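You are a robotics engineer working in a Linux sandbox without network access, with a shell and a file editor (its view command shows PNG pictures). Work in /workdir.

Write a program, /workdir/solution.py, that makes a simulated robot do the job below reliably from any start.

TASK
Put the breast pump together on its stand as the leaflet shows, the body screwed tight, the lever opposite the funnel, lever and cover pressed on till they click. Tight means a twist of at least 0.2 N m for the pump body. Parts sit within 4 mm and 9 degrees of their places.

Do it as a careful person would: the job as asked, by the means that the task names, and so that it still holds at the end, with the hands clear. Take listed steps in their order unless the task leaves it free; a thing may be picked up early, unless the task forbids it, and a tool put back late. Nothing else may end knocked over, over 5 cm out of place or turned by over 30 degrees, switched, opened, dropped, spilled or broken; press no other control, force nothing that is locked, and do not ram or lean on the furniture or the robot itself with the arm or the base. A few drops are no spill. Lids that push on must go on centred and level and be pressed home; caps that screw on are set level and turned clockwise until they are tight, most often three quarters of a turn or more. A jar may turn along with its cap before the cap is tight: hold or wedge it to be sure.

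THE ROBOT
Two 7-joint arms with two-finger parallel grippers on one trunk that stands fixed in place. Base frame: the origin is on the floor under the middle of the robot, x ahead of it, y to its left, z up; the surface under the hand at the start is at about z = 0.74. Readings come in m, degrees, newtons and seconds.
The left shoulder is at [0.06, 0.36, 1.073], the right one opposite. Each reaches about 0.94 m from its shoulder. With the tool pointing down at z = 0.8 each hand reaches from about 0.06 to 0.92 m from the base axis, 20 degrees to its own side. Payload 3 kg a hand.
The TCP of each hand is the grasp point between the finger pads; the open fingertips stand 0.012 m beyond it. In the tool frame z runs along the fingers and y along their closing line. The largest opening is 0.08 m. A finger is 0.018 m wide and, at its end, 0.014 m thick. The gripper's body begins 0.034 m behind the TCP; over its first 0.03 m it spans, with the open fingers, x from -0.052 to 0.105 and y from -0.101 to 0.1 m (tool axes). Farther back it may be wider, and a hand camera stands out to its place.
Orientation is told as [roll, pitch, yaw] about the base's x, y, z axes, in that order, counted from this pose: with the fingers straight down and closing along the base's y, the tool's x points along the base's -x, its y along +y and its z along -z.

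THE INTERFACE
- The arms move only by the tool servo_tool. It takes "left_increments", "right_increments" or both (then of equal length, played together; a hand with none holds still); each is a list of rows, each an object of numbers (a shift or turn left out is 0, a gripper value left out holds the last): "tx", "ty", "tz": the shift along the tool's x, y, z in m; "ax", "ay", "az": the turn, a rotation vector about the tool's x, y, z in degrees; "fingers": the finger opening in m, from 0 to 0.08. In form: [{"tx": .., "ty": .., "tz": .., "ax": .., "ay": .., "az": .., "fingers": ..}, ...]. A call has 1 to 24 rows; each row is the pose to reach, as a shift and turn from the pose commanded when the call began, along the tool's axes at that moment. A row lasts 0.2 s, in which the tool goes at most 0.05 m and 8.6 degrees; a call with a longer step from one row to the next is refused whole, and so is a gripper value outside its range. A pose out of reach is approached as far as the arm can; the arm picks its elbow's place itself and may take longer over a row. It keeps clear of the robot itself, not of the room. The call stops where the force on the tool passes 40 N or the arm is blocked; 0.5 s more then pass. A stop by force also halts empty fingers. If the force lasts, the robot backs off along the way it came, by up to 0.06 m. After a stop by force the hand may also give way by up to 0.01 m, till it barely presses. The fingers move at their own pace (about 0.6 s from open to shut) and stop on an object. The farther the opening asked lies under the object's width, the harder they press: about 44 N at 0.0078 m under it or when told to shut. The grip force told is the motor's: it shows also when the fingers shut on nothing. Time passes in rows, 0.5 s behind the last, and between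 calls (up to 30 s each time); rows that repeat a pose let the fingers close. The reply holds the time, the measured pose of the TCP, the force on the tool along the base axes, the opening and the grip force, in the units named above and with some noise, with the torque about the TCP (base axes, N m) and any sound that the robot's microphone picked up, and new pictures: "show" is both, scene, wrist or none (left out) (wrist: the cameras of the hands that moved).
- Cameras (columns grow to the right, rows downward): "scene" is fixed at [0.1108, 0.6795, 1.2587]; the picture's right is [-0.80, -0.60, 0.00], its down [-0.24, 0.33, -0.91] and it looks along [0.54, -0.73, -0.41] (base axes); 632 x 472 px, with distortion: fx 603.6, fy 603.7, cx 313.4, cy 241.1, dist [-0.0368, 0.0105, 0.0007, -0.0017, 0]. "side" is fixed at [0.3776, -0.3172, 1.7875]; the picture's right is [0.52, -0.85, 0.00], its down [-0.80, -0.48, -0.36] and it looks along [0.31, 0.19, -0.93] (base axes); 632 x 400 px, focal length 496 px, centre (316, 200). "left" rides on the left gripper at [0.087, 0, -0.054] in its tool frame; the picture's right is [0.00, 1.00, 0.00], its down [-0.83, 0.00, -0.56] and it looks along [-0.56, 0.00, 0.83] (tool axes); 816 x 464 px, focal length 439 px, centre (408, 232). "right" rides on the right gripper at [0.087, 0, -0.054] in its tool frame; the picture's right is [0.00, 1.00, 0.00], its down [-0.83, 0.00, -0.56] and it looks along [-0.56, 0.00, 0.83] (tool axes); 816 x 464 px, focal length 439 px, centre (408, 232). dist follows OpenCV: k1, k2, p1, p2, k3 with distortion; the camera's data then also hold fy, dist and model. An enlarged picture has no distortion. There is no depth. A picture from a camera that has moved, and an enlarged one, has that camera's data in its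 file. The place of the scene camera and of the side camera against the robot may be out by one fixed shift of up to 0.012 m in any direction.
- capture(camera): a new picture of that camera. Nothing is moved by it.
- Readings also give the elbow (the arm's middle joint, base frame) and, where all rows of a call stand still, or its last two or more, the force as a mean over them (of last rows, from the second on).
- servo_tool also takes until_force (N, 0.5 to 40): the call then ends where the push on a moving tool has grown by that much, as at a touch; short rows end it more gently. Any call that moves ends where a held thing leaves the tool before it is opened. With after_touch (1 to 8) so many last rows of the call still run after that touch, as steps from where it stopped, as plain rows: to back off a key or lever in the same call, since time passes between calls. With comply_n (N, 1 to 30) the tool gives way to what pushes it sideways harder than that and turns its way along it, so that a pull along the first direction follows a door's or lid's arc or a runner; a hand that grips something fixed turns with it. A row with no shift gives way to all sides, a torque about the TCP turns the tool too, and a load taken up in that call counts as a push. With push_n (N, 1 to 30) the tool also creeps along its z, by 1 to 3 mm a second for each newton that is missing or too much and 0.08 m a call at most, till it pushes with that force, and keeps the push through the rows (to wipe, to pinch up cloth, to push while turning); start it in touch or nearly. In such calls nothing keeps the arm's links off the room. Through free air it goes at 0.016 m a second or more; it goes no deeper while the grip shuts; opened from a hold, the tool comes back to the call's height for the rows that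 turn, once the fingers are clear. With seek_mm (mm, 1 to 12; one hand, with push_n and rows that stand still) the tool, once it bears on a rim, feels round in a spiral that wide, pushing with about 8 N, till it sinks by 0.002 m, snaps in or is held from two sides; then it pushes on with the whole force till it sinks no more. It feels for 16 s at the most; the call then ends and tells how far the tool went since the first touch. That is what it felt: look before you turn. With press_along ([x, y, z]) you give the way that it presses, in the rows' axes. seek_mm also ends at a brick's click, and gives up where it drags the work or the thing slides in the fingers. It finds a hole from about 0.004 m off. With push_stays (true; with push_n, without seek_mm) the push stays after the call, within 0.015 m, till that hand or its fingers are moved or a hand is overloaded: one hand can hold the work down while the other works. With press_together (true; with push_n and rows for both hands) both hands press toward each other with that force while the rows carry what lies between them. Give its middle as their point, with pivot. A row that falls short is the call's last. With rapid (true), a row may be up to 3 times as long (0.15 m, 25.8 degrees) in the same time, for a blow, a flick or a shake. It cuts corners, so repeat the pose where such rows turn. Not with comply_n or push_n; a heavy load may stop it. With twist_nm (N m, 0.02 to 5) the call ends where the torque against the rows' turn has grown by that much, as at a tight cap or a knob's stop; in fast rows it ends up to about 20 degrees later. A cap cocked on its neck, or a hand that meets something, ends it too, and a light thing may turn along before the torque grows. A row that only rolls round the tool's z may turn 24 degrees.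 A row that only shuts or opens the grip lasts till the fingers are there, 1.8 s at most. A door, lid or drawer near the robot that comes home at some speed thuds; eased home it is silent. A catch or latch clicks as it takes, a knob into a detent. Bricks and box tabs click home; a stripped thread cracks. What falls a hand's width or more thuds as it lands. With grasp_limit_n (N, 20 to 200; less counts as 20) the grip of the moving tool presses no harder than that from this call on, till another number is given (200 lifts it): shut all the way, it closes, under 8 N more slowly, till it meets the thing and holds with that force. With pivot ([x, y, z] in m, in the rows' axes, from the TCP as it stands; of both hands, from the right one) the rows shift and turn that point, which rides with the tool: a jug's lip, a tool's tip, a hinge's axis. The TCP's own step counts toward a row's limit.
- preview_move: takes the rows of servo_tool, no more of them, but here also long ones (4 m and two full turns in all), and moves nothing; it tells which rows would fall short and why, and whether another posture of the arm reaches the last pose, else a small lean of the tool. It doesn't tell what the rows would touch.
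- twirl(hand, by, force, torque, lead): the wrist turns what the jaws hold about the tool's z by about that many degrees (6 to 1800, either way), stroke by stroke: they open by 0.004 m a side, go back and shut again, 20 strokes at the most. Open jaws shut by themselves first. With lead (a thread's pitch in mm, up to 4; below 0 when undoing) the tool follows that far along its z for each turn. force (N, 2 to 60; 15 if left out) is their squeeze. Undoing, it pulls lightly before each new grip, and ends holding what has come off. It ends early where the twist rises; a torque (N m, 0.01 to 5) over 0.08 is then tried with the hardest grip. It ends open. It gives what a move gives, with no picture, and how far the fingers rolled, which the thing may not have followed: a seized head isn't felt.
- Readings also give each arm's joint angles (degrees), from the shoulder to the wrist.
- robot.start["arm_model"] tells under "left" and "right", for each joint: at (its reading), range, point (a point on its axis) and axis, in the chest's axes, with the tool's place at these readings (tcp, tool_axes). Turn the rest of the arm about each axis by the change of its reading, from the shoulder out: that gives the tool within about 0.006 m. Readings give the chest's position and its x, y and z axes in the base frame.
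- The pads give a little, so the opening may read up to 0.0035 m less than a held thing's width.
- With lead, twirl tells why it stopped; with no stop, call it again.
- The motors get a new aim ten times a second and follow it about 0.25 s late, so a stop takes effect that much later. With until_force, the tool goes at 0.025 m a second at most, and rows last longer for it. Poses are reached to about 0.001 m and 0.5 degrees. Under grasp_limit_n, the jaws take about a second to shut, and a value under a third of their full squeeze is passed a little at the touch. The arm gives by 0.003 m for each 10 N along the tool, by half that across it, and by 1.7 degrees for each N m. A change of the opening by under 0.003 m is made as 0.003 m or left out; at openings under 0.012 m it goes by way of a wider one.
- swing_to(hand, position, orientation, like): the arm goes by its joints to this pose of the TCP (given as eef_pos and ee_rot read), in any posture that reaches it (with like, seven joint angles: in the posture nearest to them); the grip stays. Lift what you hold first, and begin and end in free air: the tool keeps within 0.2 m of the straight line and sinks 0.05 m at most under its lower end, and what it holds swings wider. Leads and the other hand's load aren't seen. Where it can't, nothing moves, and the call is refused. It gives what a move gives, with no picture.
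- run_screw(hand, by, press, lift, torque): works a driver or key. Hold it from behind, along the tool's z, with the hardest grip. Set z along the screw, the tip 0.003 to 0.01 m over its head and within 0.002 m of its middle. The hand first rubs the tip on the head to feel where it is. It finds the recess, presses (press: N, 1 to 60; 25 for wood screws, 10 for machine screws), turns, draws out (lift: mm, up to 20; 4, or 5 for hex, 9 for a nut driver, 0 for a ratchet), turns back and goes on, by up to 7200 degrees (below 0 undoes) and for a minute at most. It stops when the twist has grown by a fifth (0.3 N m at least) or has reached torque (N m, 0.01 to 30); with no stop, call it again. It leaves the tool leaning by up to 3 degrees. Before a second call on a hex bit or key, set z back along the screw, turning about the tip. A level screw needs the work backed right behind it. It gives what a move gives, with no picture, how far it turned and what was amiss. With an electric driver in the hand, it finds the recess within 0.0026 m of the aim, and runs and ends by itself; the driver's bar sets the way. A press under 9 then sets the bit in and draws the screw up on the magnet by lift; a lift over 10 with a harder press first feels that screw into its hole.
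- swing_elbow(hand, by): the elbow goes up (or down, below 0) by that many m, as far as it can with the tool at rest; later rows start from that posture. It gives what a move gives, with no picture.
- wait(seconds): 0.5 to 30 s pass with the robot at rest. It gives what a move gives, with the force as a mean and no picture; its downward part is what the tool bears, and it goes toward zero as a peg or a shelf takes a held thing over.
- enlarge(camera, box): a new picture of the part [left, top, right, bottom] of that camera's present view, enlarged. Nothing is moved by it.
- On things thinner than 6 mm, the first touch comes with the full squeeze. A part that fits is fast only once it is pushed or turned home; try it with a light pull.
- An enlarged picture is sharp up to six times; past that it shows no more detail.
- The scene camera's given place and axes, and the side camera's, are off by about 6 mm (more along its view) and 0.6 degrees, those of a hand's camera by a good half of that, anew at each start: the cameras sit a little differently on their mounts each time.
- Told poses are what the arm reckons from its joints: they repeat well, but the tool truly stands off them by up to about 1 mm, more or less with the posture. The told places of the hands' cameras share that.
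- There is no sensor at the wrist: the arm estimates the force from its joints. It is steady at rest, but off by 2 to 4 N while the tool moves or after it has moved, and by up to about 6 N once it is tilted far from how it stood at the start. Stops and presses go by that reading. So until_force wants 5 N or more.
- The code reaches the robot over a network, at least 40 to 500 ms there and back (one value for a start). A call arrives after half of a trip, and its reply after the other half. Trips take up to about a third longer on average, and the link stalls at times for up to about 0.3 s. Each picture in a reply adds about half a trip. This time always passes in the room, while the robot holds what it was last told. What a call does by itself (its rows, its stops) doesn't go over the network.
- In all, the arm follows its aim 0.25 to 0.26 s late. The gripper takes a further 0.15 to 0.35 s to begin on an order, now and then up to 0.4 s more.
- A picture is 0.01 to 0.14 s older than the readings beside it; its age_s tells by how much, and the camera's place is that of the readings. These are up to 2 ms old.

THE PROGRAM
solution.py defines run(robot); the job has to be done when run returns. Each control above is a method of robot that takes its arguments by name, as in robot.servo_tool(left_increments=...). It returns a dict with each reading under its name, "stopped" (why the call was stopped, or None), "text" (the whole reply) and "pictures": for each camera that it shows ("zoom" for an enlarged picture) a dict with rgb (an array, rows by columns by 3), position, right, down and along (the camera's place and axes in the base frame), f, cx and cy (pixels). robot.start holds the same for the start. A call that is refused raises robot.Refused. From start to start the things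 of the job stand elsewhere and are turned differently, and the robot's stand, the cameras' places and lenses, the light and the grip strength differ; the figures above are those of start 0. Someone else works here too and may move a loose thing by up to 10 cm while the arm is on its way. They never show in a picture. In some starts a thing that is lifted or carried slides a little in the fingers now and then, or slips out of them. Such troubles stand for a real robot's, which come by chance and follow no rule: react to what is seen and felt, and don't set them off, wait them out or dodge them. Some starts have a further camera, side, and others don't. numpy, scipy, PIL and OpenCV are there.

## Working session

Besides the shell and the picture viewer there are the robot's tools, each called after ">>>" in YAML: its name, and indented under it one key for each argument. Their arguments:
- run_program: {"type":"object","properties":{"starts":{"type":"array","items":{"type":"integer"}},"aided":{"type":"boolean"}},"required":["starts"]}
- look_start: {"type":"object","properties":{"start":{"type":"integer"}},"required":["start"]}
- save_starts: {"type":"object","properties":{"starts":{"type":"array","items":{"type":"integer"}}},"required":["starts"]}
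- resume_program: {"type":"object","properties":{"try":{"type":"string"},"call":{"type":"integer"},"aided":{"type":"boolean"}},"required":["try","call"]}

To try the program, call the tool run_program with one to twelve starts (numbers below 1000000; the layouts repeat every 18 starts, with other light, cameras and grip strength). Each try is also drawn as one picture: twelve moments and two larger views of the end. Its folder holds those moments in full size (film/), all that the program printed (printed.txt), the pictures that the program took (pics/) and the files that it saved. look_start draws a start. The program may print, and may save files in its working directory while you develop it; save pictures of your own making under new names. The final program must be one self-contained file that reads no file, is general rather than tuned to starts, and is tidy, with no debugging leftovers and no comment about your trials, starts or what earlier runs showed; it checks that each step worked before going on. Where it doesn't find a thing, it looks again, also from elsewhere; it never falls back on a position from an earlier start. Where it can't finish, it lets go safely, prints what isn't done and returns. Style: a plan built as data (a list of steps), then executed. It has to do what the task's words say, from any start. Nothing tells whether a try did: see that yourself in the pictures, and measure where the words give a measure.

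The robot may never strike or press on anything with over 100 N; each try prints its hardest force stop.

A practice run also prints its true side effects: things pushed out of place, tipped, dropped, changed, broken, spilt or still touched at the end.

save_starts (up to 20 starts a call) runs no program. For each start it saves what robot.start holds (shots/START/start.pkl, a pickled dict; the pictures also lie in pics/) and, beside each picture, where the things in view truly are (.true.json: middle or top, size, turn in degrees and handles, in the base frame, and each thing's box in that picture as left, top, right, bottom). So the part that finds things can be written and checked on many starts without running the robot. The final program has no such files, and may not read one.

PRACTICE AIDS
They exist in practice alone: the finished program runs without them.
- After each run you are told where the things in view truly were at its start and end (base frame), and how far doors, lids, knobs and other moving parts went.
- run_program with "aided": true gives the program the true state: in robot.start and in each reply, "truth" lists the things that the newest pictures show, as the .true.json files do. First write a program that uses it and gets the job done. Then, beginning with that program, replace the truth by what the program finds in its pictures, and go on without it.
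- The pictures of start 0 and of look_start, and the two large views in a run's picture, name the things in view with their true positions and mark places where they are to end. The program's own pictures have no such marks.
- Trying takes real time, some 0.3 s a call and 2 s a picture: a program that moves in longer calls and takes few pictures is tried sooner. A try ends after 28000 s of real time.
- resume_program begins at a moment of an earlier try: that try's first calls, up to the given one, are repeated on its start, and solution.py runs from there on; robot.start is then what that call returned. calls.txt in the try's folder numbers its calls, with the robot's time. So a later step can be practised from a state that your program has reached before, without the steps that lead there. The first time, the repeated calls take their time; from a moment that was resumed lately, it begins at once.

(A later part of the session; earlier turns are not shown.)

>>> run_program:
  starts: [160,161,162,163,164,165,167,171,174,175,192,193]

```text
start 160: the program ran to its end; ended at 986 s after 601 calls; force stops 0; side effects: none; picture: runs/054_start160/film.png
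truly, at the start (base frame, m): pump stand middle [0.761, -0.072, 0.763], turned 145.0 degrees; collecting bottle middle [0.614, -0.285, 0.787], turned 13.0 degrees; pump valve middle [0.623, 0.033, 0.752], turned -104.0 degrees; pump diaphragm middle [0.487, -0.072, 0.752], turned -18.0 degrees; pump stem middle [0.604, -0.128, 0.763], turned -83.0 degrees; pump funnel middle [0.528, 0.09, 0.769], turned 100.0 degrees; funnel cushion middle [0.562, 0.191, 0.762], turned 152.0 degrees; pump body middle [0.861, 0.343, 0.76], turned 162.0 degrees; pump lever middle [0.742, -0.374, 0.761], turned -7.0 degrees; funnel cover middle [0.799, 0.095, 0.752], turned -49.0 degrees; lever post middle [0.74, -0.27, 0.787], turned -90.0 degrees; funnel block middle [0.66, 0.275, 0.751], turned -90.0 degrees; leaflet middle [1.001, 0.053, 0.873], turned -91.0 degrees
truly, at the end (base frame, m): pump stand middle [0.391, 0.029, 0.763], turned 153.0 degrees; collecting bottle middle [0.391, 0.03, 0.799], turned 26.0 degrees; pump valve middle [0.391, 0.03, 0.846], turned -144.0 degrees; pump diaphragm middle [0.391, 0.03, 0.909], turned -27.0 degrees; pump stem middle [0.391, 0.029, 0.924], turned -43.0 degrees; pump funnel middle [0.428, 0.08, 0.909], turned -178.0 degrees; funnel cushion middle [0.432, 0.084, 0.913], turned -161.0 degrees; pump body middle [0.402, 0.044, 0.873], turned -127.0 degrees; pump lever middle [0.378, 0.014, 0.878], turned -127.0 degrees; funnel cover middle [0.445, 0.102, 0.932], turned -39.0 degrees
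The pump is put together.

start 161: the program ran to its end; ended at 843 s after 567 calls; force stops 0; side effects: none; picture: runs/054_start161/film.png
truly, at the start (base frame, m): pump stand middle [0.629, 0.116, 0.763], turned 104.0 degrees; collecting bottle middle [0.64, -0.012, 0.787], turned 143.0 degrees; pump valve middle [0.506, 0.024, 0.752], turned 88.0 degrees; pump diaphragm middle [0.766, 0.0, 0.752], turned -116.0 degrees; pump stem middle [0.614, -0.104, 0.763], turned -114.0 degrees; pump funnel middle [0.513, 0.413, 0.769], turned -135.0 degrees; funnel cushion middle [0.626, 0.231, 0.762], turned 11.0 degrees; pump body middle [0.777, 0.271, 0.76], turned -41.0 degrees; pump lever middle [0.804, -0.127, 0.761], turned -95.0 degrees; funnel cover middle [0.783, 0.432, 0.752], turned -159.0 degrees; funnel block middle [0.61, 0.375, 0.751], turned -90.0 degrees; lever post middle [0.69, -0.17, 0.787], turned -90.0 degrees; leaflet middle [0.945, 0.225, 0.873], turned -89.0 degrees
truly, at the end (base frame, m): pump stand middle [0.437, -0.131, 0.763], turned 51.0 degrees; collecting bottle middle [0.437, -0.131, 0.799], turned 153.0 degrees; pump valve middle [0.437, -0.131, 0.846], turned 98.0 degrees; pump diaphragm middle [0.437, -0.131, 0.909], turned -167.0 degrees; pump stem middle [0.437, -0.13, 0.924], turned -153.0 degrees; pump funnel middle [0.477, -0.082, 0.909], turned -170.0 degrees; funnel cushion middle [0.481, -0.078, 0.912], turned 54.0 degrees; pump body middle [0.449, -0.116, 0.873], turned -129.0 degrees; pump lever middle [0.424, -0.147, 0.878], turned -129.0 degrees; funnel cover middle [0.495, -0.06, 0.931], turned -155.0 degrees; funnel block middle [0.61, 0.375, 0.751], turned -90.0 degrees
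The pump is put together.

start 162: the program ran to its end; ended at 799 s after 556 calls; force stops 0; side effects: none; picture: runs/054_start162/film.png
truly, at the start (base frame, m): pump stand middle [0.569, -0.15, 0.763], turned 167.0 degrees; collecting bottle middle [0.724, 0.051, 0.787], turned 54.0 degrees; pump valve middle [0.85, -0.23, 0.752], turned 178.0 degrees; pump diaphragm middle [0.608, -0.032, 0.752], turned 180.0 degrees; pump stem middle [0.672, -0.267, 0.763], turned -176.0 degrees; pump funnel middle [0.78, 0.315, 0.769], turned -69.0 degrees; funnel cushion middle [0.727, 0.204, 0.762], turned 60.0 degrees; pump body middle [0.748, -0.177, 0.76], turned -119.0 degrees; pump lever middle [0.849, -0.37, 0.761], turned -96.0 degrees; funnel cover middle [0.508, 0.129, 0.752], turned -120.0 degrees; funnel block middle [0.61, 0.175, 0.751], turned -90.0 degrees; lever post middle [0.69, -0.37, 0.787], turned -90.0 degrees; leaflet middle [0.962, 0.033, 0.873], turned -90.0 degrees
truly, at the end (base frame, m): pump stand middle [0.441, -0.038, 0.763], turned 137.0 degrees; collecting bottle middle [0.44, -0.038, 0.799], turned 5.0 degrees; pump valve middle [0.441, -0.038, 0.846], turned -112.0 degrees; pump diaphragm middle [0.441, -0.038, 0.909], turned -140.0 degrees; pump stem middle [0.441, -0.038, 0.924], turned -148.0 degrees; pump funnel middle [0.382, -0.06, 0.909], turned -163.0 degrees; funnel cushion middle [0.376, -0.062, 0.913], turned -26.0 degrees; pump body middle [0.424, -0.044, 0.873], turned 21.0 degrees; pump lever middle [0.46, -0.031, 0.878], turned 19.0 degrees; funnel cover middle [0.356, -0.069, 0.931], turned 142.0 degrees
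The pump is put together.

start 163: the program ran to its end; ended at 973 s after 552 calls; force stops 0; side effects: none; picture: runs/054_start163/film.png
truly, at the start (base frame, m): pump stand middle [0.657, 0.159, 0.763], turned -88.0 degrees; collecting bottle middle [0.507, 0.123, 0.787], turned -21.0 degrees; pump valve middle [0.807, 0.15, 0.752], turned 40.0 degrees; pump diaphragm middle [0.655, 0.036, 0.752], turned -60.0 degrees; pump stem middle [0.555, 0.003, 0.763], turned 177.0 degrees; pump funnel middle [0.529, 0.221, 0.769], turned -48.0 degrees; funnel cushion middle [0.419, 0.23, 0.762], turned 173.0 degrees; pump body middle [0.782, -0.023, 0.76], turned -94.0 degrees; pump lever middle [0.711, -0.214, 0.764], turned 139.0 degrees; funnel cover middle [0.75, 0.463, 0.752], turned 76.0 degrees; lever post middle [0.646, -0.173, 0.787], turned -52.0 degrees; funnel block middle [0.61, 0.375, 0.751], turned -90.0 degrees
truly, at the end (base frame, m): pump stand middle [0.41, -0.072, 0.763], turned -148.0 degrees; collecting bottle middle [0.41, -0.072, 0.799], turned 156.0 degrees; pump valve middle [0.41, -0.072, 0.846], turned 154.0 degrees; pump diaphragm middle [0.41, -0.072, 0.909], turned -54.0 degrees; pump stem middle [0.41, -0.072, 0.924], turned -172.0 degrees; pump funnel middle [0.438, -0.016, 0.909], turned -26.0 degrees; funnel cushion middle [0.441, -0.011, 0.912], turned 135.0 degrees; pump body middle [0.418, -0.056, 0.873], turned -118.0 degrees; pump lever middle [0.4, -0.09, 0.878], turned -118.0 degrees; funnel cover middle [0.451, 0.009, 0.931], turned 87.0 degrees; funnel block middle [0.61, 0.375, 0.751], turned -90.0 degrees
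The pump is put together.

start 164: the program ran to its end; ended at 1467 s after 726 calls; force stops 0; side effects: none; picture: runs/054_start164/film.png
truly, at the start (base frame, m): pump stand middle [0.492, 0.101, 0.763], turned 111.0 degrees; collecting bottle middle [0.644, 0.15, 0.787], turned 149.0 degrees; pump valve middle [0.728, 0.253, 0.752], turned -12.0 degrees; pump diaphragm middle [0.499, -0.082, 0.752], turned 104.0 degrees; pump stem middle [0.584, -0.123, 0.763], turned -49.0 degrees; pump funnel middle [0.42, 0.238, 0.769], turned 3.0 degrees; funnel cushion middle [0.709, 0.364, 0.762], turned 21.0 degrees; pump body middle [0.504, 0.385, 0.76], turned -93.0 degrees; pump lever middle [0.729, -0.025, 0.761], turned 77.0 degrees; funnel cover middle [0.774, 0.116, 0.752], turned 98.0 degrees; funnel block middle [0.61, 0.325, 0.751], turned -90.0 degrees; lever post middle [0.69, -0.22, 0.787], turned -90.0 degrees
truly, at the end (base frame, m): pump stand middle [0.491, 0.102, 0.763], turned 111.0 degrees; collecting bottle middle [0.492, 0.102, 0.799], turned 119.0 degrees; pump valve middle [0.492, 0.102, 0.846], turned -69.0 degrees; pump diaphragm middle [0.492, 0.101, 0.909], turned 105.0 degrees; pump stem middle [0.456, 0.235, 0.75], turned -69.0 degrees; pump funnel middle [0.539, 0.142, 0.909], turned 140.0 degrees; funnel cushion middle [0.544, 0.146, 0.913], turned 15.0 degrees; pump body middle [0.506, 0.114, 0.873], turned -140.0 degrees; pump lever middle [0.476, 0.089, 0.878], turned -140.0 degrees; funnel cover middle [0.561, 0.159, 0.932], turned 89.0 degrees; funnel block middle [0.61, 0.325, 0.751], turned -90.0 degrees
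Setback: the left hand didn't get hold of a part
Setback: the lever has slipped out of the fingers
Setback: the funnel isn't where it was
The pump is put together.

start 165: the program ran to its end; ended at 958 s after 616 calls; force stops 0; side effects: none; picture: runs/054_start165/film.png
truly, at the start (base frame, m): pump stand middle [0.714, 0.13, 0.763], turned 4.0 degrees; collecting bottle middle [0.75, -0.027, 0.787], turned 36.0 degrees; pump valve middle [0.548, 0.036, 0.752], turned 42.0 degrees; pump diaphragm middle [0.845, 0.08, 0.752], turned -118.0 degrees; pump stem middle [0.832, -0.061, 0.763], turned 165.0 degrees; pump funnel middle [0.581, 0.276, 0.769], turned 79.0 degrees; funnel cushion middle [0.555, 0.159, 0.762], turned -86.0 degrees; pump body middle [0.784, 0.286, 0.76], turned 146.0 degrees; pump lever middle [0.759, -0.154, 0.761], turned 80.0 degrees; funnel cover middle [0.815, 0.458, 0.752], turned -52.0 degrees; funnel block middle [0.66, 0.325, 0.751], turned -90.0 degrees; lever post middle [0.747, -0.243, 0.787], turned -85.0 degrees
truly, at the end (base frame, m): pump stand middle [0.571, -0.129, 0.763], turned -26.0 degrees; collecting bottle middle [0.57, -0.129, 0.799], turned -177.0 degrees; pump valve middle [0.57, -0.129, 0.846], turned -170.0 degrees; pump diaphragm middle [0.569, -0.129, 0.909], turned -174.0 degrees; pump stem middle [0.569, -0.129, 0.924], turned -133.0 degrees; pump funnel middle [0.508, -0.118, 0.909], turned -10.0 degrees; funnel cushion middle [0.503, -0.117, 0.912], turned 145.0 degrees; pump body middle [0.552, -0.126, 0.873], turned -10.0 degrees; pump lever middle [0.591, -0.132, 0.878], turned -10.0 degrees; funnel cover middle [0.481, -0.113, 0.931], turned 161.0 degrees
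Setback: the cover can't be lined up
The pump is put together.

start 167: the program ran to its end; ended at 1205 s after 653 calls; force stops 0; side effects: none; picture: runs/054_start167/film.png
truly, at the start (base frame, m): pump stand middle [0.651, 0.118, 0.763], turned -178.0 degrees; collecting bottle middle [0.637, -0.084, 0.787], turned 168.0 degrees; pump valve middle [0.547, -0.072, 0.752], turned 38.0 degrees; pump diaphragm middle [0.768, 0.046, 0.752], turned 73.0 degrees; pump stem middle [0.516, -0.207, 0.763], turned 116.0 degrees; pump funnel middle [0.488, 0.334, 0.769], turned 124.0 degrees; funnel cushion middle [0.768, 0.123, 0.762], turned -79.0 degrees; pump body middle [0.522, 0.122, 0.76], turned 119.0 degrees; pump lever middle [0.809, -0.235, 0.761], turned -42.0 degrees; funnel cover middle [0.667, 0.482, 0.752], turned 62.0 degrees; lever post middle [0.69, -0.22, 0.787], turned -90.0 degrees; funnel block middle [0.61, 0.325, 0.751], turned -90.0 degrees
truly, at the end (base frame, m): pump stand middle [0.391, -0.02, 0.763], turned 145.0 degrees; collecting bottle middle [0.391, -0.02, 0.799], turned -19.0 degrees; pump valve middle [0.391, -0.019, 0.846], turned 161.0 degrees; pump diaphragm middle [0.391, -0.02, 0.909], turned 95.0 degrees; pump stem middle [0.391, -0.02, 0.924], turned 121.0 degrees; pump funnel middle [0.452, -0.015, 0.91], turned -64.0 degrees; funnel cushion middle [0.457, -0.014, 0.914], turned -115.0 degrees; pump body middle [0.409, -0.018, 0.873], turned -175.0 degrees; pump lever middle [0.371, -0.021, 0.878], turned -176.0 degrees; funnel cover middle [0.478, -0.013, 0.934], turned 29.0 degrees; funnel block middle [0.61, 0.325, 0.751], turned -90.0 degrees
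Setback: the funnel has slipped out of the fingers
The pump is put together.

start 171: the program ran to its end; ended at 1028 s after 680 calls; force stops 0; side effects: none; picture: runs/054_start171/film.png
truly, at the start (base frame, m): pump stand middle [0.732, -0.067, 0.763], turned 179.0 degrees; collecting bottle middle [0.884, -0.283, 0.787], turned -29.0 degrees; pump valve middle [0.668, 0.1, 0.752], turned 164.0 degrees; pump diaphragm middle [0.585, 0.185, 0.752], turned -40.0 degrees; pump stem middle [0.608, 0.024, 0.763], turned -20.0 degrees; pump funnel middle [0.791, 0.318, 0.769], turned 30.0 degrees; funnel cushion middle [0.478, 0.167, 0.762], turned 96.0 degrees; pump body middle [0.938, 0.34, 0.76], turned 163.0 degrees; pump lever middle [0.588, -0.198, 0.761], turned 110.0 degrees; funnel cover middle [0.745, 0.159, 0.752], turned 175.0 degrees; funnel block middle [0.66, 0.325, 0.751], turned -90.0 degrees; lever post middle [0.74, -0.22, 0.787], turned -90.0 degrees
truly, at the end (base frame, m): pump stand middle [0.448, -0.021, 0.763], turned -152.0 degrees; collecting bottle middle [0.447, -0.021, 0.799], turned 4.0 degrees; pump valve middle [0.448, -0.02, 0.846], turned 72.0 degrees; pump diaphragm middle [0.448, -0.022, 0.909], turned -85.0 degrees; pump stem middle [0.448, -0.021, 0.924], turned 14.0 degrees; pump funnel middle [0.391, -0.047, 0.909], turned -34.0 degrees; funnel cushion middle [0.386, -0.049, 0.913], turned -34.0 degrees; pump body middle [0.431, -0.028, 0.873], turned 25.0 degrees; pump lever middle [0.466, -0.012, 0.878], turned 25.0 degrees; funnel cover middle [0.366, -0.058, 0.932], turned 110.0 degrees
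Setback: the cushion caught on its way in
Setback: the cushion caught on its way in
The pump is put together.

start 174: the program ran to its end; ended at 961 s after 602 calls; force stops 0; side effects: none; picture: runs/054_start174/film.png
truly, at the start (base frame, m): pump stand middle [0.681, 0.136, 0.763], turned 168.0 degrees; collecting bottle middle [0.686, -0.02, 0.787], turned -150.0 degrees; pump valve middle [0.697, 0.303, 0.752], turned -52.0 degrees; pump diaphragm middle [0.53, -0.052, 0.752], turned 70.0 degrees; pump stem middle [0.607, -0.216, 0.763], turned 88.0 degrees; pump funnel middle [0.442, 0.347, 0.769], turned -131.0 degrees; funnel cushion middle [0.769, 0.279, 0.762], turned 113.0 degrees; pump body middle [0.488, 0.041, 0.76], turned 9.0 degrees; pump lever middle [0.845, -0.143, 0.761], turned 178.0 degrees; funnel cover middle [0.621, 0.495, 0.752], turned 61.0 degrees; lever post middle [0.69, -0.22, 0.787], turned -90.0 degrees; funnel block middle [0.61, 0.325, 0.751], turned -90.0 degrees
truly, at the end (base frame, m): pump stand middle [0.38, -0.127, 0.763], turned 130.0 degrees; collecting bottle middle [0.379, -0.128, 0.799], turned -35.0 degrees; pump valve middle [0.379, -0.127, 0.846], turned 21.0 degrees; pump diaphragm middle [0.378, -0.128, 0.909], turned 77.0 degrees; pump stem middle [0.378, -0.128, 0.924], turned 63.0 degrees; pump funnel middle [0.432, -0.093, 0.909], turned -146.0 degrees; funnel cushion middle [0.436, -0.09, 0.912], turned 98.0 degrees; pump body middle [0.395, -0.118, 0.873], turned -147.0 degrees; pump lever middle [0.362, -0.139, 0.878], turned -146.0 degrees; funnel cover middle [0.455, -0.078, 0.931], turned 43.0 degrees; funnel block middle [0.61, 0.325, 0.751], turned -90.0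 degrees
Setback: the cushion has slipped out of the fingers
The pump is put together.

start 175: the program ran to its end; ended at 949 s after 616 calls; force stops 0; side effects: none; picture: runs/054_start175/film.png
truly, at the start (base frame, m): pump stand middle [0.673, 0.064, 0.763], turned -180.0 degrees; collecting bottle middle [0.544, -0.076, 0.787], turned 177.0 degrees; pump valve middle [0.636, 0.248, 0.752], turned 60.0 degrees; pump diaphragm middle [0.585, 0.182, 0.752], turned -89.0 degrees; pump stem middle [0.525, 0.081, 0.763], turned 100.0 degrees; pump funnel middle [0.816, 0.578, 0.769], turned 112.0 degrees; funnel cushion middle [0.439, 0.194, 0.762], turned 49.0 degrees; pump body middle [0.748, 0.273, 0.76], turned -11.0 degrees; pump lever middle [0.713, -0.171, 0.76], turned 4.0 degrees; funnel cover middle [0.759, 0.474, 0.752], turned -120.0 degrees; lever post middle [0.69, -0.07, 0.787], turned -90.0 degrees; funnel block middle [0.61, 0.475, 0.751], turned -90.0 degrees
truly, at the end (base frame, m): pump stand middle [0.376, -0.001, 0.763], turned 157.0 degrees; collecting bottle middle [0.375, -0.001, 0.799], turned 151.0 degrees; pump valve middle [0.374, -0.001, 0.846], turned -50.0 degrees; pump diaphragm middle [0.374, -0.001, 0.909], turned -132.0 degrees; pump stem middle [0.374, -0.001, 0.924], turned 103.0 degrees; pump funnel middle [0.437, 0.004, 0.909], turned 82.0 degrees; funnel cushion middle [0.443, 0.004, 0.913], turned 129.0 degrees; pump body middle [0.393, 0.001, 0.873], turned -175.0 degrees; pump lever middle [0.354, -0.003, 0.878], turned -175.0 degrees; funnel cover middle [0.464, 0.006, 0.932], turned -141.0 degrees; funnel block middle [0.61, 0.475, 0.751], turned -90.0 degrees
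Setback: the left hand didn't get hold of a part
The pump is put together.

start 192: the program ran to its end; ended at 1143 s after 624 calls; force stops 0; side effects: none; picture: runs/054_start192/film.png
truly, at the start (base frame, m): pump stand middle [0.681, 0.136, 0.763], turned 168.0 degrees; collecting bottle middle [0.686, -0.02, 0.787], turned -150.0 degrees; pump valve middle [0.697, 0.303, 0.752], turned -52.0 degrees; pump diaphragm middle [0.53, -0.052, 0.752], turned 70.0 degrees; pump stem middle [0.607, -0.216, 0.763], turned 88.0 degrees; pump funnel middle [0.442, 0.347, 0.769], turned -131.0 degrees; funnel cushion middle [0.769, 0.279, 0.762], turned 113.0 degrees; pump body middle [0.488, 0.041, 0.76], turned 9.0 degrees; pump lever middle [0.845, -0.143, 0.761], turned 178.0 degrees; funnel cover middle [0.621, 0.495, 0.752], turned 61.0 degrees; funnel block middle [0.61, 0.325, 0.751], turned -90.0 degrees; lever post middle [0.69, -0.22, 0.787], turned -90.0 degrees
truly, at the end (base frame, m): pump stand middle [0.618, 0.092, 0.763], turned 145.0 degrees; collecting bottle middle [0.619, 0.092, 0.799], turned 158.0 degrees; pump valve middle [0.619, 0.092, 0.846], turned -149.0 degrees; pump diaphragm middle [0.618, 0.093, 0.909], turned 72.0 degrees; pump stem middle [0.618, 0.093, 0.924], turned 75.0 degrees; pump funnel middle [0.562, 0.068, 0.909], turned 124.0 degrees; funnel cushion middle [0.556, 0.065, 0.913], turned -18.0 degrees; pump body middle [0.602, 0.085, 0.873], turned 24.0 degrees; pump lever middle [0.637, 0.101, 0.878], turned 24.0 degrees; funnel cover middle [0.536, 0.057, 0.932], turned -57.0 degrees; funnel block middle [0.61, 0.325, 0.751], turned -90.0 degrees
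Setback: the left hand didn't get hold of a part
The pump is put together.

start 193: the program ran to its end; ended at 1120 s after 682 calls; force stops 1, the hardest at 40 N; side effects: none; picture: runs/054_start193/film.png
truly, at the start (base frame, m): pump stand middle [0.673, 0.064, 0.763], turned -180.0 degrees; collecting bottle middle [0.544, -0.076, 0.787], turned 177.0 degrees; pump valve middle [0.636, 0.248, 0.752], turned 60.0 degrees; pump diaphragm middle [0.585, 0.182, 0.752], turned -89.0 degrees; pump stem middle [0.525, 0.081, 0.763], turned 100.0 degrees; pump funnel middle [0.816, 0.578, 0.769], turned 112.0 degrees; funnel cushion middle [0.439, 0.194, 0.762], turned 49.0 degrees; pump body middle [0.748, 0.273, 0.76], turned -11.0 degrees; pump lever middle [0.713, -0.171, 0.76], turned 4.0 degrees; funnel cover middle [0.759, 0.474, 0.752], turned -120.0 degrees; lever post middle [0.69, -0.07, 0.787], turned -90.0 degrees; funnel block middle [0.61, 0.475, 0.751], turned -90.0 degrees; leaflet middle [0.93, 0.247, 0.873], turned -94.0 degrees
truly, at the end (base frame, m): pump stand middle [0.383, 0.004, 0.763], turned 156.0 degrees; collecting bottle middle [0.383, 0.004, 0.799], turned 3.0 degrees; pump valve middle [0.382, 0.004, 0.846], turned -125.0 degrees; pump diaphragm middle [0.383, 0.004, 0.909], turned -111.0 degrees; pump stem middle [0.384, 0.004, 0.924], turned 122.0 degrees; pump funnel middle [0.334, -0.035, 0.909], turned -6.0 degrees; funnel cushion middle [0.329, -0.039, 0.912], turned 36.0 degrees; pump body middle [0.369, -0.008, 0.873], turned 39.0 degrees; pump lever middle [0.399, 0.016, 0.878], turned 38.0 degrees; funnel cover middle [0.311, -0.052, 0.931], turned 133.0 degrees; funnel block middle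 [0.61, 0.475, 0.751], turned -90.0 degrees
Setback: the bottle has slipped out of the fingers
Setback: the left hand didn't get hold of a part
The pump is put together.
```

```bash
cd /workdir && ls runs | tail -15 && cat runs/054_start164/printed.txt | tail -40 && wc -l src/*.py
```

```text
053_start157
053_start158
053_start159
054_start160
054_start161
054_start162
054_start163
054_start164
054_start165
054_start167
054_start171
054_start174
054_start175
054_start192
054_start193
Setback: the left hand didn't get hold of a part
Setback: the lever has slipped out of the fingers
Setback: the funnel isn't where it was
The pump is put together.
   328 src/a_geometry.py
    58 src/b_shapes.py
   182 src/c_fit.py
   184 src/d_find.py
   232 src/e_arm.py
   188 src/f_hand.py
   260 src/g_scene.py
   223 src/h_fetch.py
   509 src/i_job.py
    50 src/z_plan.py
  2214 total
```

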